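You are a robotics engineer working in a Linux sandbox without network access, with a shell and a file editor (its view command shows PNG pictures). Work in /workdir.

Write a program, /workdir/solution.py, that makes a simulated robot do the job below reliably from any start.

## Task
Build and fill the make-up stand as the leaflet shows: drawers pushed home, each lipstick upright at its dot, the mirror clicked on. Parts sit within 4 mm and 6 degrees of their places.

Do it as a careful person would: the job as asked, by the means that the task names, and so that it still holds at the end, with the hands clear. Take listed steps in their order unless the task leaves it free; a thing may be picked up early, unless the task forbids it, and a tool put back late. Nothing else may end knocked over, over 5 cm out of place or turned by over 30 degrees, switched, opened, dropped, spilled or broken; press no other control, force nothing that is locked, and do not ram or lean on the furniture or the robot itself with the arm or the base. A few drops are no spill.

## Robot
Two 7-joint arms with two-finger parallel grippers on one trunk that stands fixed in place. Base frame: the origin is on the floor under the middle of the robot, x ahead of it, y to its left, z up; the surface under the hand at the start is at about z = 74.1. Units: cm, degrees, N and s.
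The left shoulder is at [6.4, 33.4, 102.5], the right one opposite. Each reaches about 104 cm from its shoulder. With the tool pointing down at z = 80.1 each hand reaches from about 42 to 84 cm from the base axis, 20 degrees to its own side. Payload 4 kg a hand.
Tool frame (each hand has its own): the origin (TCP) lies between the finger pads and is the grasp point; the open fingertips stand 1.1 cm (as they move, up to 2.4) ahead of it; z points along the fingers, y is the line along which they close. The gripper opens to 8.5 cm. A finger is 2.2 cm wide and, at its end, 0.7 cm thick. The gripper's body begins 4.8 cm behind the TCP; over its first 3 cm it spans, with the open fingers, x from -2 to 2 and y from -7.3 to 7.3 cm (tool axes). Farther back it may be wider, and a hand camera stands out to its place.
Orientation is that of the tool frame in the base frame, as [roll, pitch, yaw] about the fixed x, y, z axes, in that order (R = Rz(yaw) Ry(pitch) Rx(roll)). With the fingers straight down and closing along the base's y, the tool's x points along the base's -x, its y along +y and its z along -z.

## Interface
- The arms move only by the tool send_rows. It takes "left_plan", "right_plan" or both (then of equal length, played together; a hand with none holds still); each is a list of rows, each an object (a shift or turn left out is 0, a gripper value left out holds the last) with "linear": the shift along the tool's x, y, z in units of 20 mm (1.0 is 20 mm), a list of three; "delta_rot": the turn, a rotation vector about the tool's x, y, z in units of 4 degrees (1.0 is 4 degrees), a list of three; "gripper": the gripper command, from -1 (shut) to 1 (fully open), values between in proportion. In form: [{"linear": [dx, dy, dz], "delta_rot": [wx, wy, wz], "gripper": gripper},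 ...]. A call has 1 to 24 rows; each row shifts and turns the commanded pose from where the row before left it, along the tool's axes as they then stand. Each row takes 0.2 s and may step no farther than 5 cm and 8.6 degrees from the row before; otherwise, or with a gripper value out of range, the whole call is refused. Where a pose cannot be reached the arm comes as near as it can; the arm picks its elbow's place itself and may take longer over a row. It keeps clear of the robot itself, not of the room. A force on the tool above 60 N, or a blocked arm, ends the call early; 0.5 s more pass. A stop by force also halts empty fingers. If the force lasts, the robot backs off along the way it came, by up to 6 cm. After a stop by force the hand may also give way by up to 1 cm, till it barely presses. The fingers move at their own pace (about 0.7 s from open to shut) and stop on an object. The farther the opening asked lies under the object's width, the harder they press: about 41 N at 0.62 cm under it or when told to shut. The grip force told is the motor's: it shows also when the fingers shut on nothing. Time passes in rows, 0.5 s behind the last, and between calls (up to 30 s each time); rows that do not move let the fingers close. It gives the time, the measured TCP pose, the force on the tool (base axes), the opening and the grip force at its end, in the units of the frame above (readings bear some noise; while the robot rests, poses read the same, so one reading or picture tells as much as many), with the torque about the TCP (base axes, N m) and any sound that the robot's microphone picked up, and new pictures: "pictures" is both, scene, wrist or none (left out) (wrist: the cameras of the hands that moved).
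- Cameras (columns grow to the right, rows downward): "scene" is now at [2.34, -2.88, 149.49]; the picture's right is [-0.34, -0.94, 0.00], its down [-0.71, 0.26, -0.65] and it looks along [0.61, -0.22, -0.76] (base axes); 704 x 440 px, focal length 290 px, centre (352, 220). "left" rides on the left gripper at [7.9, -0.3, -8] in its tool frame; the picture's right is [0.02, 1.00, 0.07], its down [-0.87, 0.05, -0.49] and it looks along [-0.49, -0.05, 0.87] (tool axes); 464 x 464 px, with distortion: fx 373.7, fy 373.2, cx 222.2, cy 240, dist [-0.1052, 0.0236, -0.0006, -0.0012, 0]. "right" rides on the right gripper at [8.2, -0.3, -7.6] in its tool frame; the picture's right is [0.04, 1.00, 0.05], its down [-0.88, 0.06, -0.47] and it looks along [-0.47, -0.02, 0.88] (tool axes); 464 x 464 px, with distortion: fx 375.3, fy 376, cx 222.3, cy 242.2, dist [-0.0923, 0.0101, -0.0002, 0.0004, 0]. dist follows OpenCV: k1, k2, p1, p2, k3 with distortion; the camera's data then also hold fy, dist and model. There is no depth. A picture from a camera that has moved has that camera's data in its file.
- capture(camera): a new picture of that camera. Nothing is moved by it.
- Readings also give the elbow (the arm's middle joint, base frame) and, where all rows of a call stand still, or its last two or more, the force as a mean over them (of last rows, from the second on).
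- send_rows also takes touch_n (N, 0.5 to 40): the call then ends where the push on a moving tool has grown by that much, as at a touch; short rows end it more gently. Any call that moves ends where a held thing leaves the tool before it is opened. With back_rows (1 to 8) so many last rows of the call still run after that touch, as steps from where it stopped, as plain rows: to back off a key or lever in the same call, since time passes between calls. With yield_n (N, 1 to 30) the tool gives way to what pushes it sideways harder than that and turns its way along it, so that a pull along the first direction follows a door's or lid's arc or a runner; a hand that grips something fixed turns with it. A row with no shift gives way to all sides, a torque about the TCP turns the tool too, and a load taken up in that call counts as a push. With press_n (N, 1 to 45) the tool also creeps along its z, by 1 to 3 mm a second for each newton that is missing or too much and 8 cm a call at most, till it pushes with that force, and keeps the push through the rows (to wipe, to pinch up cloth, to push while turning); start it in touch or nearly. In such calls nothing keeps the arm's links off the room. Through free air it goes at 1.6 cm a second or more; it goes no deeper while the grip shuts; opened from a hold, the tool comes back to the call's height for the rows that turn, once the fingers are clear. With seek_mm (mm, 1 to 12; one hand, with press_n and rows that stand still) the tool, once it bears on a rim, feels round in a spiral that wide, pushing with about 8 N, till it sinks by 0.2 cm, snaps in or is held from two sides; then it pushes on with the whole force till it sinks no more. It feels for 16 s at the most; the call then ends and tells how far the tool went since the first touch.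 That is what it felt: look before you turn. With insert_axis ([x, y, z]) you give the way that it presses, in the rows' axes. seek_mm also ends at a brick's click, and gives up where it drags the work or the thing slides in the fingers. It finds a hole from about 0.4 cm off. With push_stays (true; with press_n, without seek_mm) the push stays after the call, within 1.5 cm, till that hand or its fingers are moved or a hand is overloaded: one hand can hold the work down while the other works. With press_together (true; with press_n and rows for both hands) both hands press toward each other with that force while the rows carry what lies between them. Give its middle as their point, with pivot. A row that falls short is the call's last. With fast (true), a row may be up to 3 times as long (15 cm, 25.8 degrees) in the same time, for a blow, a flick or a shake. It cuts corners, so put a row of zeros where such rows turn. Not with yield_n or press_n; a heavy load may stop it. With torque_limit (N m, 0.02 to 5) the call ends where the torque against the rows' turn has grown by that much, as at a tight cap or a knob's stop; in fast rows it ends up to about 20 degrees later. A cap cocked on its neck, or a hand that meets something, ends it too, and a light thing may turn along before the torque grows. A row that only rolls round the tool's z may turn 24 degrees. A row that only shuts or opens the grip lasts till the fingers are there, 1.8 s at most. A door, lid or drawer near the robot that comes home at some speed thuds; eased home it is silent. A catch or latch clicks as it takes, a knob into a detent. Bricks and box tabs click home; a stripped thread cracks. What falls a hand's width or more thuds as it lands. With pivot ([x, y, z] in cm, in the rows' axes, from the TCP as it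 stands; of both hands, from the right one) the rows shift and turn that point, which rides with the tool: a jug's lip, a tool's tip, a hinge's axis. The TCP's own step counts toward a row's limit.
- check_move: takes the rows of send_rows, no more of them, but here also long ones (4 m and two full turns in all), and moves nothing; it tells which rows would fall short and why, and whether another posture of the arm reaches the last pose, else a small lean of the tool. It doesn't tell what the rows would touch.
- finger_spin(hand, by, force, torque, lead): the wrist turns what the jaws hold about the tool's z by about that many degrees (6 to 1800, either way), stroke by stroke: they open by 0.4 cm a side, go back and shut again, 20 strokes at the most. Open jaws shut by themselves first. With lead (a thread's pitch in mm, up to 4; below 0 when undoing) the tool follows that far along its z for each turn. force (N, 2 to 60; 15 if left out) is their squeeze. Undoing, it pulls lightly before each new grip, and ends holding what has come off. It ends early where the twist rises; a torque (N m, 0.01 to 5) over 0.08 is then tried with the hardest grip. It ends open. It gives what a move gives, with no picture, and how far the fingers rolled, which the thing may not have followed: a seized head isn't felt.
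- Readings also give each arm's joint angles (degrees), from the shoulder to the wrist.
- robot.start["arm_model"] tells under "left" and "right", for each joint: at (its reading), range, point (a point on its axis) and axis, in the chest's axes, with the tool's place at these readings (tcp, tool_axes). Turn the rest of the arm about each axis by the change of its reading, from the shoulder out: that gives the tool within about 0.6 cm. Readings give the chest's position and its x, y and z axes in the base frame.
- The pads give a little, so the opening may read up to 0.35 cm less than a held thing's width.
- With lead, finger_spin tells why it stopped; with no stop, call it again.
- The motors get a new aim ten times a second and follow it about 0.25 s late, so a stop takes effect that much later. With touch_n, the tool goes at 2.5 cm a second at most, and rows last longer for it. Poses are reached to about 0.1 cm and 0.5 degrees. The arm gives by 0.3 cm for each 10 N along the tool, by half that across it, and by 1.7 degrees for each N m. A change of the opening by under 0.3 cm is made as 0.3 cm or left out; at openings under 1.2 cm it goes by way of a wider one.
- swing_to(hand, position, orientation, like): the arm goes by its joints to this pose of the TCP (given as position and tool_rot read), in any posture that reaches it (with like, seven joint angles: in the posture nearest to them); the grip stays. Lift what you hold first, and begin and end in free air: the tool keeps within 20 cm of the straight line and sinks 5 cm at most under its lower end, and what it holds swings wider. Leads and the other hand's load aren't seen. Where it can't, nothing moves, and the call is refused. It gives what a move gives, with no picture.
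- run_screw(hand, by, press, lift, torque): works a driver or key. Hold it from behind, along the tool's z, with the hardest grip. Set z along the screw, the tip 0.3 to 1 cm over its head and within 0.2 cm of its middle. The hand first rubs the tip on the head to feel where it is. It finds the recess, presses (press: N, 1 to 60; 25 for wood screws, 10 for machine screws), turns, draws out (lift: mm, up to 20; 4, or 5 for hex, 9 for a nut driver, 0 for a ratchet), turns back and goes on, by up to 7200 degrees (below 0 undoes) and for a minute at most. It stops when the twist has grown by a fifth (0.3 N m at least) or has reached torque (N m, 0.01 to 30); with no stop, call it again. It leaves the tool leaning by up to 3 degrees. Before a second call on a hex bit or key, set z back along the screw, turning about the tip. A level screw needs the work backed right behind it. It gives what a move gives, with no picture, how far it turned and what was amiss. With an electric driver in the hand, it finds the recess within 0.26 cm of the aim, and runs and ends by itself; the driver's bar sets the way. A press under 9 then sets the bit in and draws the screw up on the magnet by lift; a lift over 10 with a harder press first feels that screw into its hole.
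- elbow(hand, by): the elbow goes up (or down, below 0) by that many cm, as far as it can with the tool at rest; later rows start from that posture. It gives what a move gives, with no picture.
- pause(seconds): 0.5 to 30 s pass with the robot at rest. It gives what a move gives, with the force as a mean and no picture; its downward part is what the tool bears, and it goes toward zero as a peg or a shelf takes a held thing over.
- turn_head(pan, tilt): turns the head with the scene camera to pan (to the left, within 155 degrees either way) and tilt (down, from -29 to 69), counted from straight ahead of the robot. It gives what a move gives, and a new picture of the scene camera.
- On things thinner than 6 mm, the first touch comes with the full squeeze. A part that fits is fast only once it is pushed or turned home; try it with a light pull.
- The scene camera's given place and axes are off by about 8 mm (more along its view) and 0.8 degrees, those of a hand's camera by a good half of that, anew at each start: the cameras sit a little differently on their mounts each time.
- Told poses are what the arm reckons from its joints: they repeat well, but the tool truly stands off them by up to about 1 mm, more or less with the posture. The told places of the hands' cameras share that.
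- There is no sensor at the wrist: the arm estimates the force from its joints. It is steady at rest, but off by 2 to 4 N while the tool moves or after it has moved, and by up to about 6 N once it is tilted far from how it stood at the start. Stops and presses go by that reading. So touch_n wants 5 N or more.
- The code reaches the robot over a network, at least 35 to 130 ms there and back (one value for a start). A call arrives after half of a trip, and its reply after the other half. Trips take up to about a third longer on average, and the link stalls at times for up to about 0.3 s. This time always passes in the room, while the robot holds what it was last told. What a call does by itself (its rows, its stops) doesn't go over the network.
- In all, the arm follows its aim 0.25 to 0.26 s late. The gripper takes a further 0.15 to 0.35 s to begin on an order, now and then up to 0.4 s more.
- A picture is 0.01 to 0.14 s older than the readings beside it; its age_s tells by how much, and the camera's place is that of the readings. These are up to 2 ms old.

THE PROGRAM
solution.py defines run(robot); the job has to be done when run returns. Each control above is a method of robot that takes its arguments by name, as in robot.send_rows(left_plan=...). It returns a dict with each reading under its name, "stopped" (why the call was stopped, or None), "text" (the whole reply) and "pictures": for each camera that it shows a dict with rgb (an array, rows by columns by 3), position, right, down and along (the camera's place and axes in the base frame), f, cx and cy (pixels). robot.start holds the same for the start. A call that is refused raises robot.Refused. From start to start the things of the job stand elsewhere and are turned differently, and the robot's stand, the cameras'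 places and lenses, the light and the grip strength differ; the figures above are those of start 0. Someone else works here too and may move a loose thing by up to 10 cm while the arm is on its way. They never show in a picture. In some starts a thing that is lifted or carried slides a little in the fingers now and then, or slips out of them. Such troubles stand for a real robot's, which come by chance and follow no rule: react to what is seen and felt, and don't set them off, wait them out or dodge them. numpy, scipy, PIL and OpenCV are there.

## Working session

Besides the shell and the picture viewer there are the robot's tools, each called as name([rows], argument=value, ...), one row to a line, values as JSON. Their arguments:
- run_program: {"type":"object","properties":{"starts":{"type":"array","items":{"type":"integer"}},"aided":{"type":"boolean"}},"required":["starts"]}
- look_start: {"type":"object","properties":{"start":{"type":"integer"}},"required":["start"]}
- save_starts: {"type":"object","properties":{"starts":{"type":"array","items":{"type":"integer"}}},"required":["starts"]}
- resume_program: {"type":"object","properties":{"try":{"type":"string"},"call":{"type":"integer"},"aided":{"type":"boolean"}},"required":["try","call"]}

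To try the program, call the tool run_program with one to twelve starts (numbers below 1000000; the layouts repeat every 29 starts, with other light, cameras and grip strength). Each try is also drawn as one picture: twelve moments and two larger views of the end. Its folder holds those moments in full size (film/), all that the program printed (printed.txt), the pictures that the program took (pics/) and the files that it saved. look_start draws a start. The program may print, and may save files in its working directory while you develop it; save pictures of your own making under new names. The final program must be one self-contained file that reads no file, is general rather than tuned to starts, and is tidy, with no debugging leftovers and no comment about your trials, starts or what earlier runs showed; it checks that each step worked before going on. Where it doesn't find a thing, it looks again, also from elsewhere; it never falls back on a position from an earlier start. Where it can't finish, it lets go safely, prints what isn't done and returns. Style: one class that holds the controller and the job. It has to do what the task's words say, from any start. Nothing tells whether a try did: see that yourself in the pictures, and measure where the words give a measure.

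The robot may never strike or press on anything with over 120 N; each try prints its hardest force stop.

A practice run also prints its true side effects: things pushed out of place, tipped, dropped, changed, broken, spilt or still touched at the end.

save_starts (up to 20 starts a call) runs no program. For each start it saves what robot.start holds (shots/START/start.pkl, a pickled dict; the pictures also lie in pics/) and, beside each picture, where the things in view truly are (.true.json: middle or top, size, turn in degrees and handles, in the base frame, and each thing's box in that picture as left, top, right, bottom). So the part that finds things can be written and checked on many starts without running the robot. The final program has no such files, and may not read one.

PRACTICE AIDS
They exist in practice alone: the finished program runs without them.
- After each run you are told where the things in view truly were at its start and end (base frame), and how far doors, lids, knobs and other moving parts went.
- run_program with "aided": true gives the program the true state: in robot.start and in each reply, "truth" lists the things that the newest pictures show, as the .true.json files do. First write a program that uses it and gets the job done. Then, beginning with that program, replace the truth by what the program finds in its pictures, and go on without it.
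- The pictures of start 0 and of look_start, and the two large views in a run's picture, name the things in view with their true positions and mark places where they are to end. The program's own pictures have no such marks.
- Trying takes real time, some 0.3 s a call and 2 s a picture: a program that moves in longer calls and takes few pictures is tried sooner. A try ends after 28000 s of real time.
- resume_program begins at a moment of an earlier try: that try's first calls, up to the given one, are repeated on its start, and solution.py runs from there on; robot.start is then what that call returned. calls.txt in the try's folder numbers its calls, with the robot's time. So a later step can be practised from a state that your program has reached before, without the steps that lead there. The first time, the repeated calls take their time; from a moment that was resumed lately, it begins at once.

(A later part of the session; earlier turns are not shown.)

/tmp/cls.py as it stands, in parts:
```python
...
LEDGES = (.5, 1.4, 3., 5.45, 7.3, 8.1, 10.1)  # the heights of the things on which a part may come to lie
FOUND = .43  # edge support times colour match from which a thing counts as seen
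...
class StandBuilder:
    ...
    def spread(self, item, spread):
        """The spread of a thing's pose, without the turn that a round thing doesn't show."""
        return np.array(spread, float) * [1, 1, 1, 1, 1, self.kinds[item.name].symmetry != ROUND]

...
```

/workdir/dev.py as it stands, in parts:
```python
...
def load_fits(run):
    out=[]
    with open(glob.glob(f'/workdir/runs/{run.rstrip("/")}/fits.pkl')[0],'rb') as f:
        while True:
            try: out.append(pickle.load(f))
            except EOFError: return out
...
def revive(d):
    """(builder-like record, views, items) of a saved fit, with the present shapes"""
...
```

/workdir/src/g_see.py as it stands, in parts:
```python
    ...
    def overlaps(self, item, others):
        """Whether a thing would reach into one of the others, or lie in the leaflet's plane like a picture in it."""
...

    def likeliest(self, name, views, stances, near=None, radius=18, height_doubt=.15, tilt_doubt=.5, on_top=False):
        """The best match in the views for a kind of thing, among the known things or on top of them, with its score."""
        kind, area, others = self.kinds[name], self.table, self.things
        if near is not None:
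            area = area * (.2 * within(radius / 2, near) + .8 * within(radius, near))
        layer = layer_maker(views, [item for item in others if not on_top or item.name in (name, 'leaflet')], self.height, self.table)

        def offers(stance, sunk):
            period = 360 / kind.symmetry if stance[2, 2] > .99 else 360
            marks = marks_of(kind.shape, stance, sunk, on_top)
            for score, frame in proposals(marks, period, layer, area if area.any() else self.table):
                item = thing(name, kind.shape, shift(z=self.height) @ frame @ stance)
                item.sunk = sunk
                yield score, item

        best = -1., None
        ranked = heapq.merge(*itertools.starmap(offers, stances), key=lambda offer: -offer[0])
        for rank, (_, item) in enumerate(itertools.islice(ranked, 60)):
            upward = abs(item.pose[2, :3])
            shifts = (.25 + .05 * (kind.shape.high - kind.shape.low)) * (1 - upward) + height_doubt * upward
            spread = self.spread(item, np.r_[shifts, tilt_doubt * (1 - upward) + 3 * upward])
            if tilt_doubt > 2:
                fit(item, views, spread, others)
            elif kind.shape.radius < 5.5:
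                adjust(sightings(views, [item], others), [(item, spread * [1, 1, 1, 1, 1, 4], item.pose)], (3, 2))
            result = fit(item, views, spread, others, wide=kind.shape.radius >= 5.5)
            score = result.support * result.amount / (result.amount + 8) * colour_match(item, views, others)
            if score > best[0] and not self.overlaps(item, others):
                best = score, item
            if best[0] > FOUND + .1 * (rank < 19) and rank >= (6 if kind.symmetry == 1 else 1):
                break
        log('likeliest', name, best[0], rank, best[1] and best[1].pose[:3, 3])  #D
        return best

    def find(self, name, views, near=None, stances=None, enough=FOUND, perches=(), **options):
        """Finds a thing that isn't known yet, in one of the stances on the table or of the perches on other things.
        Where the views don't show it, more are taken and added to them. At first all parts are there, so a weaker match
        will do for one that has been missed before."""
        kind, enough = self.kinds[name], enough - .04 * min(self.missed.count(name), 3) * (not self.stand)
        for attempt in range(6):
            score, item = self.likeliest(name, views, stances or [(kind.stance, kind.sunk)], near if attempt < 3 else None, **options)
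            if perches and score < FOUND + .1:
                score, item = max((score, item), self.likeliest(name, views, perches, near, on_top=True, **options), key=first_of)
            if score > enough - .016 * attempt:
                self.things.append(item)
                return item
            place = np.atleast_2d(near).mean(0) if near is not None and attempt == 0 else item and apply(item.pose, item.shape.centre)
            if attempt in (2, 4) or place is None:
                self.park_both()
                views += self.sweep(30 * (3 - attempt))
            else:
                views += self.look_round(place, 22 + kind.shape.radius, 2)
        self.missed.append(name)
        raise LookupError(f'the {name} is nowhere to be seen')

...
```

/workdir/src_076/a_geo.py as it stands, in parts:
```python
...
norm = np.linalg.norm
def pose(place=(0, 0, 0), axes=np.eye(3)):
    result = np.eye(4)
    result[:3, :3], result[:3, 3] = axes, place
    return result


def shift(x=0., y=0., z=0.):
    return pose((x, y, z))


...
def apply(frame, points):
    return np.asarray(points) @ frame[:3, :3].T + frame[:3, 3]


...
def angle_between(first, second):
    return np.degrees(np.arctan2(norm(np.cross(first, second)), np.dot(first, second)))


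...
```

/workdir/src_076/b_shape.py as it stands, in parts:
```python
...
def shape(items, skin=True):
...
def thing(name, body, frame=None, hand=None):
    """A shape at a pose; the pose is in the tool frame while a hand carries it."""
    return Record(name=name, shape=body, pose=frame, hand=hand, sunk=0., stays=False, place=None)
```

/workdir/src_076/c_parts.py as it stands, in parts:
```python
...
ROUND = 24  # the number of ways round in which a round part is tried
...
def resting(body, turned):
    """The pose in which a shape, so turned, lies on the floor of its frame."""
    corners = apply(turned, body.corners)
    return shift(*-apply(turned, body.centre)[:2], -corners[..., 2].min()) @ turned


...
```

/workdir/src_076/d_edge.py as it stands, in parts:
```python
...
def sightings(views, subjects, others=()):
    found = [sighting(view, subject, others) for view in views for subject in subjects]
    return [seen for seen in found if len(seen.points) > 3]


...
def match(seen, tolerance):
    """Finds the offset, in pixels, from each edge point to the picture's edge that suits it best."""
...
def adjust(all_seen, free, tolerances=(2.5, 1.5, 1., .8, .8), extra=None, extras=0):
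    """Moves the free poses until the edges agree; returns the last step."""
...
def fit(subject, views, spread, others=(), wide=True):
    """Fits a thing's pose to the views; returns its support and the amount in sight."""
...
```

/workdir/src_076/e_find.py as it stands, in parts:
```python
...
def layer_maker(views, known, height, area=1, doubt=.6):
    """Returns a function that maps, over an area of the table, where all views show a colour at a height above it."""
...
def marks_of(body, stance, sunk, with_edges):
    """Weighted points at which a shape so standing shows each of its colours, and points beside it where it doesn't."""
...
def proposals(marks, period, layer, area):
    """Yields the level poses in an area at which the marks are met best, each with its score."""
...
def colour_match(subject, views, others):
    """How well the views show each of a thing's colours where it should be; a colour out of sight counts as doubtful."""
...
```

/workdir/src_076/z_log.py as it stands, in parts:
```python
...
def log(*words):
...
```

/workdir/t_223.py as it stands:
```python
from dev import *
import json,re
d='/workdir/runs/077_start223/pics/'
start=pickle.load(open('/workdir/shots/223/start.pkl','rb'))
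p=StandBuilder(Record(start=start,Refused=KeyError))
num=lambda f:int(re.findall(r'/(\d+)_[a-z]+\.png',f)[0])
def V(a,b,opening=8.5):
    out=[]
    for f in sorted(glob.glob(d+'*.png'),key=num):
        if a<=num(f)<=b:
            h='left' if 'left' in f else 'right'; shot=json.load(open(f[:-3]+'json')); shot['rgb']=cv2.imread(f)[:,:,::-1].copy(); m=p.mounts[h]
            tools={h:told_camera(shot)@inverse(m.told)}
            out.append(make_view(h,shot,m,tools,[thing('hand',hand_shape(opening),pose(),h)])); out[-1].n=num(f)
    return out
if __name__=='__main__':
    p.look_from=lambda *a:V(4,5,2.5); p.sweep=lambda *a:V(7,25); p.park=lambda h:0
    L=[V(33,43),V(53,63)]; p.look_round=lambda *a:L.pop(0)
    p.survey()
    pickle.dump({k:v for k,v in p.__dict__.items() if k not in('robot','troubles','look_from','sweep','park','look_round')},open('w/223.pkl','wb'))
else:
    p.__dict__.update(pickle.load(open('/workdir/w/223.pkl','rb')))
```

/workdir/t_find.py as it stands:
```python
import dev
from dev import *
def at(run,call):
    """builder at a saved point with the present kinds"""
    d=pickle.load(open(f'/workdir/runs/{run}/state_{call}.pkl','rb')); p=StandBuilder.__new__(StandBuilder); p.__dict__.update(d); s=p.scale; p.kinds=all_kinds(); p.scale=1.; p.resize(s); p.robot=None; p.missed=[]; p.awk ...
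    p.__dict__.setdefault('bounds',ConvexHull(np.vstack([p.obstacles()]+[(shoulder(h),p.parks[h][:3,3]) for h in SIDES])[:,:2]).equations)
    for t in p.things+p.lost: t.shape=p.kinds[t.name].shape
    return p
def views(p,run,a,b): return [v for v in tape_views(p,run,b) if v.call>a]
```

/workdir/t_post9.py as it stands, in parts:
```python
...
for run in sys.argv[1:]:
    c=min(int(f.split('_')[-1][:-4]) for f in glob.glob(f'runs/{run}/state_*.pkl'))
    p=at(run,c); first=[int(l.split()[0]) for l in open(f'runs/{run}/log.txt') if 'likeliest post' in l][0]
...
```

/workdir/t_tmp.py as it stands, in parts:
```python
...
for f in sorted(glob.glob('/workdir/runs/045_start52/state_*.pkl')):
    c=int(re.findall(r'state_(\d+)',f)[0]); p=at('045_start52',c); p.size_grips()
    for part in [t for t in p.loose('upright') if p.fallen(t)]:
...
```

```bash
cd /workdir && cat > t_223c.py <<'E'
from t_223 import *
p.things=[t for t in p.things if t.name not in ('plum lipstick','upright','drawer','back panel','deck')]
name='plum lipstick'
for views in (V(450,466)+V(479,500),V(450,466)+V(479,490),V(600,680)):
  kind=p.kinds[name]; others=p.things
  stances=[(kind.stance,kind.sunk)]+[(resting(kind.shape,f),0.) for f in kind.falls]
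  layer=layer_maker(views,others,p.height,p.table)
  def offers(stance,sunk):
    for s,F in proposals(marks_of(kind.shape,stance,sunk,False),360/kind.symmetry if stance[2,2]>.99 else 360,layer,p.table): yield s,shift(z=p.height)@F@stance
  for s,F in itertools.islice(heapq.merge(*itertools.starmap(offers,stances),key=lambda o:-o[0]),2):
    for mode in 'pnw':
        item=thing(name,kind.shape,F); up=abs(F[2,:3]); spread=p.spread(item,np.r_[(.25+.05*(kind.shape.high-kind.shape.low))*(1-up)+.4*up,6*(1-up)+3*up])
        if mode=='w': fit(item,views,spread,others)
        if mode=='n': adjust(sightings(views,[item],others),[(item,spread*[1,1,1,1,1,4],item.pose)],(3,2))
        r=fit(item,views,spread,others,wide=False); c=colour_match(item,views,others)
        print(len(views),round(s,2),mode,apply(F,kind.shape.centre),F[:3,2],apply(item.pose,kind.shape.centre),item.pose[:3,2],round(r.support,2),round(c,2),round(r.support*c,2))
E
python t_223c.py
```

```text
20 0.64 p [ 55.2  -24.    75.47] [-0.56  0.83  0.  ] [ 55.29 -24.1   75.49] [-0.53  0.85 -0.  ] 0.69 0.79 0.55
20 0.64 n [ 55.2  -24.    75.47] [-0.56  0.83  0.  ] [ 55.3  -24.11  75.49] [-0.53  0.85 -0.  ] 0.69 0.79 0.55
20 0.64 w [ 55.2  -24.    75.47] [-0.56  0.83  0.  ] [ 55.68 -23.81  75.41] [-0.54  0.84 -0.03] 0.5 0.59 0.29
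20 0.54 p [ 55.6  -24.    76.45] [-0.38  0.87  0.31] [ 55.61 -23.99  76.35] [-0.38  0.87  0.3 ] 0.4 0.69 0.28
20 0.54 n [ 55.6  -24.    76.45] [-0.38  0.87  0.31] [ 55.63 -23.95  76.19] [-0.38  0.89  0.25] 0.46 0.68 0.32
20 0.54 w [ 55.6  -24.    76.45] [-0.38  0.87  0.31] [ 55.81 -23.75  75.67] [-0.46  0.88  0.14] 0.45 0.56 0.25
16 0.62 p [ 55.2  -24.    75.47] [-0.56  0.83  0.  ] [ 55.28 -24.09  75.48] [-0.53  0.85  0.  ] 0.68 0.8 0.55
16 0.62 n [ 55.2  -24.    75.47] [-0.56  0.83  0.  ] [ 55.28 -24.09  75.48] [-0.53  0.85  0.  ] 0.68 0.8 0.55
16 0.62 w [ 55.2  -24.    75.47] [-0.56  0.83  0.  ] [ 55.87 -23.67  75.68] [-0.52  0.86 -0.  ] 0.45 0.5 0.23
16 0.53 p [ 55.6  -24.4   76.45] [-0.53  0.79 -0.31] [ 55.56 -24.38  76.32] [-0.53  0.79 -0.3 ] 0.33 0.73 0.24
16 0.53 n [ 55.6  -24.4   76.45] [-0.53  0.79 -0.31] [ 55.41 -24.16  76.15] [-0.53  0.81 -0.25] 0.43 0.76 0.32
16 0.53 w [ 55.6  -24.4   76.45] [-0.53  0.79 -0.31] [ 55.97 -23.76  76.08] [-0.51  0.81 -0.27] 0.43 0.5 0.22
34 0.64 p [ 55.2  -24.    75.47] [-0.56  0.83  0.  ] [ 55.28 -24.09  75.46] [-0.53  0.84  0.  ] 0.69 0.77 0.53
34 0.64 n [ 55.2  -24.    75.47] [-0.56  0.83  0.  ] [ 55.28 -24.1   75.47] [-0.53  0.85  0.  ] 0.69 0.78 0.54
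34 0.64 w [ 55.2  -24.    75.47] [-0.56  0.83  0.  ] [ 55.74 -23.82  75.24] [-0.5   0.86 -0.07] 0.51 0.55 0.28
34 0.52 p [ 55.6  -23.6   76.45] [-0.38  0.87  0.31] [ 55.6  -23.66  76.36] [-0.39  0.87  0.29] 0.35 0.66 0.23
34 0.52 n [ 55.6  -23.6   76.45] [-0.38  0.87  0.31] [ 55.61 -23.8   76.16] [-0.41  0.88  0.25] 0.44 0.67 0.29
34 0.52 w [ 55.6  -23.6   76.45] [-0.38  0.87  0.31] [ 55.79 -23.74  75.61] [-0.47  0.88  0.09] 0.47 0.56 0.26
```

```bash
cd /workdir && cat src/h_hold.py | head -60; grep -n "def approach" -A42 src/*.py | cut -d- -f3-; grep -n "fit(" src/[f-m]*.py | grep -v "#D$"
```

```text
    # ------------------------------------------------------------ measuring

    def measure(self, views, items, spreads, riders=()):
        """Fits things to close views, as the first view's arm reckons, and returns the support of each.
        The riders are fixed to the last thing, and help to place it if it is the base.
        As the arms may disagree widely, it is also tried to line up the views on the stand first."""
        def edges_of(item, among=views):
            set_poses(riders, [carrier.pose @ seat for seat in seats])
            helpers = sightings(among, riders if item is self.base else (), self.things)
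            return sightings(among, [item], self.things) + [riding(seen, item) for seen in helpers]

        carrier, trials = items[-1], []
        seats = [inverse(carrier.pose) @ rider.pose for rider in riders]
        free = [(item, self.spread(item, spread), item.pose) for item, spread in zip(items, spreads)]
        errors = [(view.error, ARM_ERROR, pose()) for view in views[1:]]
        records = [record for record, _, _ in free + errors] + list(riders)
        before = [record.pose for record in records]
        for lined_up in (False, True) if errors and carrier is self.landmark() else (False,):
            set_poses(records, before)
            if lined_up:
                search(edges_of(carrier, views[:1]), carrier, spreads[-1])
                for view in views[1:]:
                    search(edges_of(carrier, [view]), view.error, 2 * ARM_ERROR, camera_leverage)
            for item, spread, _ in free:
                search(edges_of(item), item, spread)
            for tolerances in ((3, 2, 1.5)[lined_up:], (1.2, 1, .8, .8)):
                adjust(sum(map(edges_of, items), []), free + errors, tolerances)
            shares = [support(edges_of(item))[0] for item in items]
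            trials.append((sum(shares) - .02 * lined_up, shares, [record.pose for record in records]))
        _, shares, after = max(trials, key=first_of)
        set_poses(records, after)
        log('measure', *[w for (i, _, p), s in zip(free, shares) for w in (i.name, s, difference(p, i.pose))], *[difference(pose(), v.error.pose) for v in views[1:]])  #D
        log_fit(self, items[0].name.split()[0], views, items)  #D
        return shares

    def best_guess(self, views, item, guesses, spread):
        """Puts a thing at the guess that the views bear out best. The first has the benefit of the doubt, and a held thing
        cannot gain by slipping out of sight."""
        trials, others, expected = [], excluding(self.things, [item]), 1.
        for guess in guesses:
            item.pose = guess
            if not trials or not self.overlaps(item, others):
                result = fit(item, views, self.spread(item, spread), others)
                expected += result.amount * bool(item.hand and not trials)
                weight = result.amount / (result.amount + 8) * min(result.amount / expected, 1) ** .5
                trials.append((result.support * weight + .04 * (not trials), item.pose))
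        item.pose = max(trials, key=first_of)[1]

    def landmark(self):
        """The part by which the whole stand is placed: the deck once it is on, else the base."""
        return [part for part in self.stand if part.name in ('base', 'deck')][-1]

    def measure_at_stand(self, views, items, spreads, doubt=1):
        """Measures things together with the stand, and returns the support of each."""
        landmark, before = self.landmark(), [part.pose for part in self.stand + items]
        riders, spread = excluding(self.stand, items + [landmark]), [.2 * doubt, .2 * doubt, .05, .1, .1, .8 * doubt]
        *shares, share = self.measure(views, items + [landmark], spreads + [spread], riders)
        if share < SURE - .05:
            set_poses(self.stand + items, before)
src/j_put.py:4:    def approach(self, part, hold):
        """Brings a hand before a part and takes a close look; tells whether the part lies about as the hold supposes."""
        def poise():
            self.set_opening(hand, hold.opening)
            self.travel(hand, goal @ shift(z=-STAND_OFF), [goal, shift(z=8) @ goal])
            return [self.picture(hand)]

        def from_all_sides():
            from_aside = self.look_round(apply(before, part.shape.centre), 25 + part.shape.radius, 3)
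            return poise() + from_aside

        hand, before = hold.hand, part.pose
        goal, upward = self.where(part) @ hold.turned @ hold.grip.frame, abs(self.where(part)[2, :3])
        spread = np.r_[.25, .25, .25, 2, 2, 2] if part.hand else np.r_[.2 - .16 * upward, .3 + 2 * upward]
        views = poise()
        if part.name == 'post' and not part.hand and upward[2] > .9:  # from afar, it doesn't show how it is turned
            self.best_guess(views, part, [before @ turn(Z, wrapped(angle, 90)) for angle in range(0, 90, 9)], spread)
        elif part.shape.radius > 6 and not part.sunk and not excluding([part], self.loose()):  # shifted lengthwise, it looks alike
            guesses = [before] + [before @ pose(axis * way) for axis in np.eye(3)[upward < .1] for way in np.arange(-10.5, 11)]
            self.best_guess(views, part, guesses, spread)
            if apart(before, part.pose)[0] > .8:
                views = from_all_sides()
                self.best_guess(views, part, guesses, spread)
        elif part.sunk and support(sightings(views, [part], self.things))[1] < 15:  # a brush's head may hide its handle
            views = from_all_sides()
        if self.measure(views, [part], [spread])[0] < SURE - .1 * (self.kinds[part.name].symmetry > 2):
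            part.pose = before
            raise RuntimeError(f'the {part.name} is not where it was')
        distance, angle = apart(before, part.pose)
        return distance < .8 and angle < 8

    def grasp(self, part, hold):
        """Closes a hand on the part that it has approached."""
        hand, frame, width = hold.hand, hold.grip.frame, hold.grip.width
        part.pose = part.pose @ hold.turned
        goal = self.where(part) @ frame
        lead = self.steer(hand, goal @ shift(z=-4.2), 2 * Z, (hold.opening - width) / 7)
        if self.move(hand, goal @ lead, touch_n=9) and apart(self.tool(hand), goal)[0] > .5:
            self.move(hand, goal @ shift(z=-STAND_OFF))
            raise RuntimeError(f'the fingers met something on their way to the {part.name}')
        if width > 4.4:  # a panel's edges offer little hold, so the fingers feel their way down beside them
            self.set_opening(hand, width + .5)
            self.move(hand, goal @ lead @ shift(z=.6), step=.08, touch_n=5)
src/g_see.py:126:                fit(item, views, spread, others)
src/g_see.py:129:            result = fit(item, views, spread, others, wide=kind.shape.radius >= 5.5)
src/h_hold.py:44:                result = fit(item, views, self.spread(item, spread), others)
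src/h_hold.py:63:            result = fit(Record(**vars(panel)), views, [.05, .05, .05, 1, 1, .5], excluding(self.things, [panel]))
src/m_job.py:153:        result = fit(item, views, spread, self.things)
```

```bash
cd /workdir && cat > e41.py <<'E'
from sub import *
s=open('/workdir/src/g_see.py').read()
a=s.index("        best = -1., None\n        ranked"); b=s.index("            if best[0] > FOUND + .1 * (rank < 19)")
new='''        def rated(offered, wide):
            item, upward = Record(**vars(offered)), abs(offered.pose[2, :3])
            shifts = (.25 + .05 * (kind.shape.high - kind.shape.low)) * (1 - upward) + height_doubt * upward
            spread = self.spread(item, np.r_[shifts, tilt_doubt * (1 - upward) + 3 * upward])
            if not wide:
                adjust(sightings(views, [item], others), [(item, spread * [1, 1, 1, 1, 1, 4], item.pose)], (3, 2))
            elif toppled:
                fit(item, views, spread, others)
            result = fit(item, views, spread, others, wide and large)
            return result.support * result.amount / (result.amount + 8) * colour_match(item, views, others), item

        best, large, toppled = (-1., None), kind.shape.radius >= 5.5, tilt_doubt > 2
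        # A wide search may take the shadow and the gleam of a lying rod for its sides.
        searches = (False, True) if toppled and kind.symmetry == ROUND else (large or toppled,)
        ranked = heapq.merge(*itertools.starmap(offers, stances), key=lambda offer: -offer[0])
        for rank, (_, offered) in enumerate(itertools.islice(ranked, 60)):
            for score, item in (rated(offered, wide) for wide in searches):
                if score > best[0] and not self.overlaps(item, others):
                    best = score, item
'''
open('/workdir/src/g_see.py','w').write(s[:a]+new+s[b:])
E
python e41.py && python t_223.py | awk '{print $4,$5,$6,$7}' | tr '\n' ';' ; python t_223b.py | grep likeliest; grep -l "REFOUND .*\(lipstick\|brush\)" runs/0[67]*/log.txt | while read f; do echo $f $(grep "REFOUND .*\(lipstick\|brush\)" $f | awk '{print $1":"$4}'); done
```

```text
base 0.54 6 [57.07;deck 0.46 19 [82.57;drawer 0.53 6 [62.77;drawer 0.47 19 [47.22;24.70 74.59 [-0.18 -0.06;base 0.79 6 [57.01;deck 0.65 6 [82.32;drawer 0.76 6 [62.52;drawer 0.63 6 [47.24;leaflet 0.56 6 [77.08;24.69 74.59 [-0.19 -0.08;upright 0.77 1 [55.75;back panel 0.56 1;upright 0.78 1 [57.6;upright 0.75 1 [53.91;ruby lipstick 0.53 1;rose lipstick 0.60 1;coral lipstick 0.62 1;plum lipstick 0.59 1;cocoa lipstick 0.50 19;onyx lipstick 0.61 1;shadow brush 0.63 1;shadow brush 0.59 1;powder brush 0.62 1;powder brush 0.62 1;mirror 0.50 19 [41.39;post 0.59 1 [47.34;0.53 -170.60 3.80 ;0 2s likeliest plum lipstick 0.54 1 [57.05 -26.93 75.5]
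0 4s likeliest plum lipstick 0.54 1 [57.05 -26.93 75.5]
runs/061_start134/log.txt 516:plum
runs/061_start139/log.txt 647:plum
runs/062_start156/log.txt 161:onyx
runs/064_start159/log.txt 539:coral
runs/064_start161/log.txt 1356:powder 1456:powder
runs/065_start161/log.txt 878:onyx
runs/065_start167/log.txt 1173:onyx
runs/065_start169/log.txt 559:ruby
runs/068_start172/log.txt 617:rose
runs/068_start177/log.txt 574:coral
runs/069_start200/log.txt 518:cocoa
runs/073_start195/log.txt 239:onyx
runs/075_start203/log.txt 430:onyx
```

```bash
cd /workdir && cat > t_ref.py <<'E'
from t_find import *
import dev,re
dev.log=lambda *a:0
src=open('/workdir/src_076/g_see.py').read(); a=src.index('    def likeliest'); b=src.index('    def find(')
exec('class Old:\n'+src[a:b],dev.__dict__)
for f in sorted(glob.glob('runs/0[5-7]*/log.txt')):
    L=open(f).read().split('\n'); run=f.split('/')[1]
    for l in L:
        m=re.match(r'(\d+) \S+ REFOUND (\w+ (lipstick|brush))',l)
        if not m: continue
        call,name=int(m[1]),m[2]
        try:
            st=max(c for c in [int(re.findall(r'state_(\d+)',g)[0]) for g in glob.glob(f'runs/{run}/state_*.pkl')] if c<call)
            p=at(run,st); V=views(p,run,st,call)
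            q,_,its=revive([d for d in load_fits(run) if d['call']==call][-1])
        except Exception as e: print(run,call,'skip',type(e).__name__); continue
        it=its[0]; p.things=[t for t in q.things if t is not it and not t.hand]; kind=p.kinds[name]
        near=np.r_[apply(it.pose,it.shape.centre)[:2],p.height+2]
        stances=[(kind.stance,kind.sunk)]+[(resting(kind.shape,f),0.) for f in kind.falls]
        perches=[(shift(z=z*p.scale)@s,0.) for s,_ in stances[1:] for z in LEDGES if abs(s[2,:2]).max()>.99 or z in LEDGES[1:3]]
        out=[]
        for F in (dev.Old.likeliest,StandBuilder.likeliest):
            r=F(p,name,V,stances,near,height_doubt=.4,tilt_doubt=6)
            if r[0]<FOUND+.1: r=max(r,F(p,name,V,perches,near,on_top=True,height_doubt=.4,tilt_doubt=6),key=first_of)
            out+=[round(r[0],2),round(norm(apply(r[1].pose,kind.shape.centre)-apply(it.pose,kind.shape.centre)),2),round(angle_between(r[1].pose[:3,2],it.pose[:3,2])),'|']
        print(run,call,name,len(V),'z',round(apply(it.pose,kind.shape.centre)[2]-p.height,1),'up',round(it.pose[2,2],2),*out,flush=True)
E
timeout 570 python t_ref.py
```

```text
051_start114 512 plum lipstick 19 z 0.9 up -0.01 0.64 0.0 0 | 0.64 0.01 0 |
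053_start117 555 plum lipstick 19 z 1.0 up -0.0 0.55 0.03 0 | 0.55 0.03 0 |
057_start130 283 onyx lipstick 21 z 1.3 up -0.09 0.54 0.33 7 | 0.54 0.33 7 |
057_start130 621 rose lipstick 36 z 1.0 up 0.0 0.49 0.02 1 | 0.49 0.02 1 |
057_start130 633 coral lipstick 39 z 1.0 up 0.01 0.51 0.01 1 | 0.51 0.01 0 |
061_start134 516 plum lipstick 19 z 0.9 up -0.0 0.57 0.04 0 | 0.57 0.04 0 |
061_start139 647 plum lipstick 19 z 1.1 up -0.01 0.55 0.02 0 | 0.55 0.02 1 |
062_start156 161 onyx lipstick 19 z 0.9 up 0.0 0.62 0.01 0 | 0.62 0.01 0 |
064_start159 539 coral lipstick 19 z 1.0 up 0.01 0.62 0.0 0 | 0.62 0.0 0 |
064_start161 1356 powder brush 21 z 1.4 up 0.05 0.44 0.03 0 | 0.44 0.03 0 |
064_start161 1456 powder brush 19 z 1.1 up 0.05 0.56 0.19 0 | 0.56 0.19 0 |
065_start161 878 onyx lipstick 19 z 1.0 up -0.02 0.61 0.13 1 | 0.61 0.13 1 |
065_start167 1173 onyx lipstick 19 z 1.0 up -0.0 0.72 0.01 0 | 0.72 0.01 0 |
065_start169 559 ruby lipstick 19 z 0.9 up -0.01 0.6 0.06 0 | 0.6 0.06 0 |
068_start172 617 rose lipstick 19 z 0.9 up 0.01 0.64 0.02 1 | 0.64 0.02 1 |
068_start177 574 coral lipstick 19 z 1.0 up 0.02 0.58 0.03 0 | 0.58 0.04 0 |
069_start200 518 cocoa lipstick 19 z 0.9 up 0.0 0.54 0.02 1 | 0.54 0.01 0 |
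073_start195 239 onyx lipstick 28 z 1.0 up -0.02 0.64 0.02 0 | 0.64 0.02 0 |
075_start203 430 onyx lipstick 19 z 3.4 up 1.0 0.62 0.05 0 | 0.62 0.04 0 |
```

```bash
cd /workdir && cat drops.txt && python build.py
```

```text
{}
2693 lines
```

run_program(starts=[223,207,212,217,220,224,225,226])

```text
start 223: the program ran to its end; ended at 1533 s after 877 calls; force stops 0; side effects: none; picture: runs/079_start223/film.png
truly, at the start (base frame, cm): make-up stand base middle [56.9, 1.9, 75.2], turned -152.0 degrees; upright panel middle [53.9, 44.8, 78.4], turned 119.0 degrees; upright panel middle [55.8, 41.6, 78.4], turned 119.0 degrees; upright panel middle [57.6, 38.3, 78.4], turned 119.0 degrees; white back panel middle [52.1, 48.1, 78.0], turned 29.0 degrees; pink drawer middle [46.4, 18.9, 77.2], turned -123.0 degrees; pink drawer middle [63.4, 22.3, 77.2], turned 95.0 degrees; top deck middle [82.2, -13.0, 76.3], turned 17.0 degrees; ruby lipstick middle [59.8, -13.9, 78.0], turned -53.0 degrees; rose lipstick middle [58.6, -19.8, 78.0], turned -61.0 degrees; coral lipstick middle [68.4, -51.2, 78.0], turned -146.0 degrees; plum lipstick middle [56.9, -34.7, 78.0], turned -58.0 degrees; cocoa lipstick middle [56.0, -12.4, 78.0], turned 167.0 degrees; onyx lipstick middle [74.7, -31.0, 78.0], turned -76.0 degrees; black powder brush middle [46.4, -17.4, 81.2], turned 127.0 degrees; teal shadow brush middle [50.8, -35.6, 80.5], turned -90.0 degrees
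truly, at the end (base frame, cm): make-up stand base middle [56.7, 1.2, 75.2], turned -154.0 degrees; upright panel middle [56.8, 1.1, 78.6], turned 26.0 degrees; upright panel middle [66.7, 5.9, 78.6], turned 26.0 degrees; upright panel middle [46.8, -3.7, 78.6], turned 26.0 degrees; pink drawer middle [51.5, -0.6, 78.5], turned -154.0 degrees; pink drawer middle [61.5, 4.3, 78.5], turned -154.0 degrees; top deck middle [57.0, 0.7, 83.1], turned -154.0 degrees; ruby lipstick middle [64.4, 4.7, 85.9], turned 18.0 degrees; rose lipstick middle [61.5, 3.2, 85.9], turned 86.0 degrees; coral lipstick middle [58.4, 1.7, 85.9], turned -91.0 degrees; plum lipstick middle [55.3, 0.3, 85.9], turned 73.0 degrees; cocoa lipstick middle [52.4, -1.2, 85.9], turned 100.0 degrees; onyx lipstick middle [49.3, -2.8, 85.9], turned -35.0 degrees; black powder brush middle [50.5, -7.4, 88.5], turned -173.0 degrees; teal shadow brush middle [54.2, -5.6, 87.7], turned -4.0 degrees; teal shadow brush middle [63.7, -1.0, 87.7], turned 120.0 degrees
Mishap: stopped in row 4 (right hand): the held thing left the tool.
Mishap: stopped in row 7 (left hand): the held thing left the tool.
The stand is built and filled.
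calls 877 real 1958

start 207: the program ran to its end; ended at 1483 s after 874 calls; force stops 0; side effects: none; picture: runs/079_start207/film.png
truly, at the start (base frame, cm): make-up stand base middle [73.0, -6.4, 73.9], turned 172.0 degrees; upright panel middle [63.2, 40.1, 77.2], turned 101.0 degrees; upright panel middle [63.9, 36.2, 77.2], turned 101.0 degrees; upright panel middle [64.7, 32.4, 77.2], turned 101.0 degrees; white back panel middle [62.4, 43.9, 76.9], turned -169.0 degrees; pink drawer middle [48.3, 10.4, 75.9], turned -168.0 degrees; pink drawer middle [62.1, 17.3, 75.9], turned 167.0 degrees; top deck middle [75.7, -40.4, 75.1], turned -55.0 degrees; ruby lipstick middle [62.0, -17.3, 76.8], turned -80.0 degrees; rose lipstick middle [58.5, -27.6, 76.8], turned -75.0 degrees; coral lipstick middle [44.0, -37.4, 76.8], turned -60.0 degrees; plum lipstick middle [77.4, -19.0, 76.8], turned -104.0 degrees; cocoa lipstick middle [59.1, -41.4, 76.8], turned -115.0 degrees; onyx lipstick middle [51.4, -32.1, 76.8], turned -53.0 degrees; black powder brush middle [48.8, -8.0, 80.2], turned 79.0 degrees; teal shadow brush middle [47.7, -12.2, 79.4], turned -125.0 degrees
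truly, at the end (base frame, cm): make-up stand base middle [55.3, 5.7, 73.9], turned 144.0 degrees; upright panel middle [45.9, 12.5, 77.5], turned -36.0 degrees; upright panel middle [55.2, 5.6, 77.5], turned -36.0 degrees; white back panel middle [51.4, 0.5, 77.0], turned 144.0 degrees; top deck middle [55.0, 5.3, 82.1], turned 144.0 degrees; ruby lipstick middle [62.3, 0.4, 85.1], turned -56.0 degrees; rose lipstick middle [59.4, 2.4, 85.1], turned -51.0 degrees; coral lipstick middle [56.6, 4.6, 85.1], turned -4.0 degrees; plum lipstick middle [53.7, 6.7, 85.1], turned -125.0 degrees; cocoa lipstick middle [50.8, 8.7, 85.1], turned -45.0 degrees; onyx lipstick middle [48.1, 10.8, 85.1], turned 2.0 degrees; black powder brush middle [44.4, 7.3, 87.7], turned 58.0 degrees; teal shadow brush middle [47.8, 4.8, 86.9], turned -161.0 degrees; teal shadow brush middle [56.7, -1.7, 86.9], turned 104.0 degrees; black powder brush middle [60.1, -4.2, 87.7], turned -87.0 degrees; gold mirror stem middle [52.2, 1.6, 85.2], turned -126.0 degrees
Mishap: the back panel does not sit right.
The stand is built and filled.
calls 874 real 1836

start 212: the program ran to its end; ended at 1628 s after 945 calls; force stops 0; side effects: none; picture: runs/079_start212/film.png
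truly, at the start (base frame, cm): make-up stand base middle [84.8, -11.9, 74.5], turned 20.0 degrees; upright panel middle [69.6, 34.9, 77.8], turned 69.0 degrees; upright panel middle [68.2, 31.2, 77.8], turned 70.0 degrees; upright panel middle [66.9, 27.6, 77.8], turned 70.0 degrees; white back panel middle [70.9, 38.6, 77.4], turned -20.0 degrees; pink drawer middle [60.0, 9.9, 76.5], turned 4.0 degrees; pink drawer middle [80.9, 16.7, 76.5], turned 50.0 degrees; top deck middle [93.1, -39.6, 75.6], turned 2.0 degrees; ruby lipstick middle [55.7, -43.3, 77.3], turned -101.0 degrees; rose lipstick middle [66.2, -52.2, 77.3], turned -69.0 degrees; coral lipstick middle [60.1, -39.0, 77.3], turned 48.0 degrees; plum lipstick middle [75.0, -25.6, 77.3], turned -117.0 degrees; cocoa lipstick middle [76.0, -31.6, 77.3], turned -97.0 degrees; onyx lipstick middle [64.6, -22.2, 77.3], turned -107.0 degrees; black powder brush middle [57.3, -10.2, 80.7], turned 69.0 degrees; teal shadow brush middle [57.8, -14.6, 79.9], turned 142.0 degrees
truly, at the end (base frame, cm): make-up stand base middle [61.0, 9.3, 74.5], turned -68.0 degrees; upright panel middle [65.4, -1.3, 78.0], turned -68.0 degrees; upright panel middle [56.8, 20.1, 78.0], turned -68.0 degrees; upright panel middle [61.1, 9.4, 78.0], turned -68.0 degrees; white back panel middle [66.9, 11.7, 77.5], turned -68.0 degrees; pink drawer middle [62.5, 3.7, 77.8], turned -68.0 degrees; pink drawer middle [58.2, 14.4, 77.8], turned -68.0 degrees; top deck middle [61.5, 9.5, 82.6], turned -68.0 degrees; ruby lipstick middle [58.0, 17.6, 85.6], turned -49.0 degrees; rose lipstick middle [59.4, 14.2, 85.6], turned -34.0 degrees; coral lipstick middle [60.6, 11.1, 85.6], turned 85.0 degrees; plum lipstick middle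 [61.8, 7.7, 85.6], turned -79.0 degrees; cocoa lipstick middle [63.2, 4.5, 85.6], turned -61.0 degrees; onyx lipstick middle [64.5, 1.3, 85.6], turned 154.0 degrees; black powder brush middle [69.5, 2.2, 88.2], turned -165.0 degrees; teal shadow brush middle [63.9, 16.3, 87.4], turned 180.0 degrees
Mishap: the left arm did not follow its way.
The stand is built and filled.
calls 945 real 1984

start 217: the program ran to its end; ended at 2868 s after 1414 calls; force stops 0; side effects: none; picture: runs/079_start217/film.png
truly, at the start (base frame, cm): make-up stand base middle [56.1, 1.5, 74.1], turned -20.0 degrees; upright panel middle [70.4, 40.6, 77.5], turned 79.0 degrees; upright panel middle [70.7, 38.1, 77.5], turned 75.0 degrees; upright panel middle [68.8, 32.8, 77.5], turned 79.0 degrees; white back panel middle [71.2, 44.5, 77.1], turned -11.0 degrees; pink drawer middle [46.7, 23.6, 76.2], turned -97.0 degrees; pink drawer middle [71.3, 16.8, 76.2], turned -164.0 degrees; top deck middle [85.2, -15.5, 75.3], turned 123.0 degrees; ruby lipstick middle [60.4, -44.8, 77.0], turned -110.0 degrees; rose lipstick middle [62.5, -16.2, 77.0], turned -115.0 degrees; coral lipstick middle [44.7, -29.9, 77.0], turned 61.0 degrees; plum lipstick middle [61.5, -32.4, 77.0], turned -134.0 degrees; cocoa lipstick middle [57.2, -19.9, 77.0], turned 51.0 degrees; onyx lipstick middle [49.1, -18.6, 77.0], turned 126.0 degrees; black powder brush middle [42.1, -18.9, 80.5], turned 159.0 degrees; teal shadow brush middle [41.1, -23.3, 79.7], turned -134.0 degrees
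truly, at the end (base frame, cm): make-up stand base middle [51.0, -1.5, 74.1], turned -80.0 degrees; upright panel middle [53.1, -13.0, 77.7], turned 100.0 degrees; upright panel middle [51.1, -1.5, 77.7], turned 100.0 degrees; upright panel middle [49.1, 10.1, 77.7], turned -80.0 degrees; white back panel middle [57.5, -0.4, 77.3], turned -80.0 degrees; pink drawer middle [49.3, 4.1, 77.6], turned -80.0 degrees; pink drawer middle [51.3, -7.4, 77.6], turned -80.0 degrees; top deck middle [51.5, -1.4, 82.5], turned -80.0 degrees; ruby lipstick middle [49.7, 7.4, 85.5], turned -56.0 degrees; rose lipstick middle [50.4, 3.9, 85.5], turned -106.0 degrees; coral lipstick middle [51.0, 0.4, 85.5], turned 11.0 degrees; plum lipstick middle [51.5, -3.2, 85.5], turned -97.0 degrees; cocoa lipstick middle [52.1, -6.8, 85.5], turned 60.0 degrees; onyx lipstick middle [52.8, -10.2, 85.5], turned 109.0 degrees; black powder brush middle [54.6, 9.2, 88.2], turned 59.0 degrees; teal shadow brush middle [57.2, -6.0, 87.4], turned -173.0 degrees
Mishap: stopped in row 10 (left hand): the held thing left the tool.
Mishap: the upright is nowhere to be seen.
Mishap: stopped in row 7 (left hand): the held thing left the tool.
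Mishap: the upright is nowhere to be seen.
Mishap: the upright is nowhere to be seen.
Mishap: the back panel does not sit right.
The stand is built and filled.
calls 1414 real 4014

start 220: the program ran to its end; ended at 1390 s after 835 calls; force stops 0; side effects: none; picture: runs/079_start220/film.png
truly, at the start (base frame, cm): make-up stand base middle [64.3, -4.4, 75.3], turned -26.0 degrees; upright panel middle [77.5, 39.1, 78.5], turned 79.0 degrees; upright panel middle [75.8, 34.3, 78.5], turned 79.0 degrees; upright panel middle [75.1, 30.6, 78.5], turned 79.0 degrees; white back panel middle [77.3, 41.7, 78.1], turned 169.0 degrees; pink drawer middle [65.8, 19.3, 77.2], turned -108.0 degrees; pink drawer middle [80.7, 16.2, 77.2], turned -92.0 degrees; top deck middle [73.7, -38.3, 76.4], turned -87.0 degrees; ruby lipstick middle [63.9, -30.4, 78.0], turned -10.0 degrees; rose lipstick middle [58.1, -23.4, 78.0], turned 120.0 degrees; coral lipstick middle [54.1, -43.4, 78.0], turned -61.0 degrees; plum lipstick middle [54.6, -20.8, 78.0], turned -63.0 degrees; cocoa lipstick middle [71.2, -55.3, 78.0], turned 14.0 degrees; onyx lipstick middle [56.8, -48.1, 78.0], turned -124.0 degrees; black powder brush middle [43.0, -30.1, 81.3], turned -95.0 degrees; teal shadow brush middle [43.8, -34.3, 80.6], turned -109.0 degrees
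truly, at the end (base frame, cm): make-up stand base middle [58.4, -4.2, 75.3], turned -85.0 degrees; upright panel middle [59.5, -15.1, 78.7], turned 96.0 degrees; upright panel middle [57.5, 6.9, 78.7], turned -85.0 degrees; upright panel middle [58.5, -4.1, 78.7], turned 95.0 degrees; white back panel middle [64.5, -3.6, 78.2], turned 95.0 degrees; pink drawer middle [57.2, 1.3, 78.5], turned -85.0 degrees; pink drawer middle [58.2, -9.7, 78.5], turned -85.0 degrees; top deck middle [58.9, -4.1, 83.1], turned -85.0 degrees; ruby lipstick middle [57.9, 4.3, 86.0], turned 25.0 degrees; rose lipstick middle [58.2, 0.9, 86.0], turned 65.0 degrees; coral lipstick middle [58.5, -2.4, 86.0], turned -26.0 degrees; plum lipstick middle [58.8, -5.8, 86.0], turned -57.0 degrees; cocoa lipstick middle [59.1, -9.1, 86.0], turned 65.0 degrees; onyx lipstick middle [59.4, -12.4, 86.0], turned -89.0 degrees; black powder brush middle [64.2, -13.0, 88.5], turned 76.0 degrees; teal shadow brush middle [62.9, 1.6, 87.8], turned -60.0 degrees
Mishap: stopped in row 10 (left hand): the held thing left the tool.
Mishap: stopped in row 12 (right hand): the held thing left the tool.
The stand is built and filled.
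calls 835 real 1763

start 224: the program ran to its end; ended at 1852 s after 1058 calls; force stops 0; side effects: none; picture: runs/079_start224/film.png
truly, at the start (base frame, cm): make-up stand base middle [68.8, 8.9, 75.5], turned 15.0 degrees; upright panel middle [61.4, 47.0, 78.8], turned 93.0 degrees; upright panel middle [60.4, 41.5, 78.8], turned 93.0 degrees; upright panel middle [62.7, 39.3, 78.8], turned 93.0 degrees; white back panel middle [61.3, 50.9, 78.4], turned -177.0 degrees; pink drawer middle [50.3, 26.8, 77.5], turned 4.0 degrees; pink drawer middle [70.5, 25.2, 77.5], turned -78.0 degrees; top deck middle [95.2, -8.3, 76.6], turned 98.0 degrees; ruby lipstick middle [73.1, -16.4, 78.3], turned 141.0 degrees; rose lipstick middle [81.2, -24.2, 78.3], turned -144.0 degrees; coral lipstick middle [85.0, -27.5, 78.3], turned 164.0 degrees; plum lipstick middle [82.2, -38.5, 78.3], turned 6.0 degrees; cocoa lipstick middle [68.1, -15.6, 78.3], turned -55.0 degrees; onyx lipstick middle [64.5, -11.9, 78.3], turned -85.0 degrees; black powder brush middle [60.1, -15.9, 81.7], turned -160.0 degrees; teal shadow brush middle [60.5, -20.2, 80.9], turned -64.0 degrees
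truly, at the end (base frame, cm): make-up stand base middle [60.0, 5.9, 75.5], turned -73.0 degrees; upright panel middle [56.8, 16.9, 79.0], turned -74.0 degrees; upright panel middle [60.1, 5.9, 79.0], turned -73.0 degrees; upright panel middle [63.3, -5.1, 79.0], turned 107.0 degrees; white back panel middle [66.1, 7.7, 78.5], turned -73.0 degrees; pink drawer middle [60.9, 0.2, 78.8], turned -73.0 degrees; pink drawer middle [57.7, 11.2, 78.8], turned -73.0 degrees; top deck middle [60.4, 6.0, 83.6], turned -73.0 degrees; ruby lipstick middle [57.7, 14.4, 86.6], turned 142.0 degrees; rose lipstick middle [58.6, 10.9, 86.6], turned -53.0 degrees; coral lipstick middle [59.6, 7.7, 86.6], turned -104.0 degrees; plum lipstick middle [60.6, 4.3, 86.6], turned 83.0 degrees; cocoa lipstick middle [61.6, 0.9, 86.6], turned -24.0 degrees; onyx lipstick middle [62.7, -2.4, 86.6], turned -85.0 degrees; black powder brush middle [67.7, -1.9, 89.2], turned -24.0 degrees; teal shadow brush middle [63.3, 12.6, 88.4], turned -17.0 degrees
Mishap: stopped in row 10 (left hand): the held thing left the tool.
Mishap: stopped in row 5 (left hand): the held thing left the tool.
Mishap: the deck is not where it was.
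The stand is built and filled.
calls 1058 real 2234

start 225: the program ran to its end; ended at 2000 s after 1122 calls; force stops 0; side effects: none; picture: runs/079_start225/film.png
truly, at the start (base frame, cm): make-up stand base middle [57.9, -9.9, 74.2], turned -30.0 degrees; upright panel middle [66.7, 33.9, 77.5], turned 81.0 degrees; upright panel middle [66.5, 27.9, 77.5], turned 82.0 degrees; upright panel middle [65.9, 24.0, 77.5], turned 82.0 degrees; white back panel middle [66.6, 36.0, 77.1], turned 172.0 degrees; pink drawer middle [58.8, 8.3, 76.2], turned -88.0 degrees; pink drawer middle [74.0, 7.2, 76.2], turned 170.0 degrees; top deck middle [71.6, -38.0, 75.3], turned 159.0 degrees; ruby lipstick middle [52.2, -41.9, 77.1], turned 173.0 degrees; rose lipstick middle [52.9, -24.6, 77.1], turned -117.0 degrees; coral lipstick middle [54.0, -33.5, 77.1], turned -134.0 degrees; plum lipstick middle [49.9, -50.1, 77.1], turned -165.0 degrees; cocoa lipstick middle [49.9, -27.9, 77.1], turned -44.0 degrees; onyx lipstick middle [70.9, -53.7, 77.1], turned 174.0 degrees; black powder brush middle [42.1, -31.1, 80.5], turned 49.0 degrees; teal shadow brush middle [42.4, -35.5, 79.7], turned -105.0 degrees
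truly, at the end (base frame, cm): make-up stand base middle [55.2, -3.8, 74.2], turned -88.0 degrees; upright panel middle [55.6, -15.6, 77.8], turned 92.0 degrees; upright panel middle [54.9, 7.9, 77.8], turned -89.0 degrees; upright panel middle [55.3, -3.8, 77.8], turned -88.0 degrees; pink drawer middle [54.3, 2.0, 77.6], turned -88.0 degrees; pink drawer middle [54.6, -9.7, 77.6], turned -88.0 degrees; top deck middle [55.7, -3.8, 82.5], turned -88.0 degrees; ruby lipstick middle [55.2, 5.1, 85.5], turned -140.0 degrees; rose lipstick middle [55.2, 1.5, 85.5], turned -115.0 degrees; coral lipstick middle [55.3, -2.0, 85.5], turned -102.0 degrees; plum lipstick middle [55.5, -5.6, 85.5], turned 166.0 degrees; cocoa lipstick middle [55.5, -9.1, 85.5], turned -13.0 degrees; onyx lipstick middle [55.6, -12.8, 85.5], turned -139.0 degrees; black powder brush middle [60.2, 6.2, 88.2], turned 65.0 degrees; teal shadow brush middle [60.6, -9.2, 87.4], turned -74.0 degrees; teal shadow brush middle [60.3, 1.9, 87.4], turned -106.0 degrees
Mishap: the deck is nowhere to be seen.
Mishap: the fingers met something on their way to the upright.
Mishap: stopped in row 9 (left hand): the held thing left the tool.
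Mishap: stopped in row 12 (right hand): the held thing left the tool.
The stand is built and filled.
calls 1122 real 2632

start 226: the program ran to its end; ended at 1351 s after 771 calls; force stops 0; side effects: none; picture: runs/079_start226/film.png
truly, at the start (base frame, cm): make-up stand base middle [70.6, -3.5, 74.0], turned 88.0 degrees; upright panel middle [75.2, 38.7, 77.1], turned 84.0 degrees; upright panel middle [74.8, 35.0, 77.1], turned 84.0 degrees; upright panel middle [74.4, 31.3, 77.1], turned 84.0 degrees; white back panel middle [74.9, 41.0, 76.7], turned 174.0 degrees; pink drawer middle [57.8, 17.4, 75.9], turned -106.0 degrees; pink drawer middle [78.8, 17.6, 75.9], turned -102.0 degrees; top deck middle [82.9, -34.1, 75.0], turned -82.0 degrees; ruby lipstick middle [66.8, -30.1, 76.7], turned -83.0 degrees; rose lipstick middle [57.2, -14.2, 76.7], turned 103.0 degrees; coral lipstick middle [70.1, -34.6, 76.7], turned 67.0 degrees; plum lipstick middle [53.9, -19.5, 76.7], turned -173.0 degrees; cocoa lipstick middle [61.2, -43.6, 76.7], turned -30.0 degrees; onyx lipstick middle [63.7, -57.9, 76.7], turned -138.0 degrees; black powder brush middle [53.9, -24.0, 79.9], turned -60.0 degrees; teal shadow brush middle [53.9, -28.2, 79.2], turned 35.0 degrees
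truly, at the end (base frame, cm): make-up stand base middle [64.8, -3.6, 74.0], turned -167.0 degrees; upright panel middle [75.5, -1.2, 77.3], turned 13.0 degrees; upright panel middle [54.2, -6.1, 77.3], turned -166.0 degrees; upright panel middle [64.8, -3.7, 77.3], turned 14.0 degrees; pink drawer middle [59.3, -4.2, 77.2], turned -167.0 degrees; pink drawer middle [70.0, -1.8, 77.2], turned -167.0 degrees; top deck middle [64.9, -4.0, 81.7], turned -167.0 degrees; ruby lipstick middle [72.9, -1.8, 84.5], turned -86.0 degrees; rose lipstick middle [69.7, -2.6, 84.5], turned 116.0 degrees; coral lipstick middle [66.4, -3.3, 84.5], turned 65.0 degrees; plum lipstick middle [63.3, -4.1, 84.5], turned -161.0 degrees; cocoa lipstick middle [59.9, -4.8, 84.5], turned 14.0 degrees; onyx lipstick middle [56.7, -5.6, 84.5], turned -80.0 degrees; black powder brush middle [56.9, -10.4, 87.1], turned -32.0 degrees; teal shadow brush middle [70.9, -7.2, 86.3], turned 3.0 degrees; teal shadow brush middle [60.8, -9.5, 86.3], turned -91.0 degrees
The stand is built and filled.
calls 771 real 1684
```

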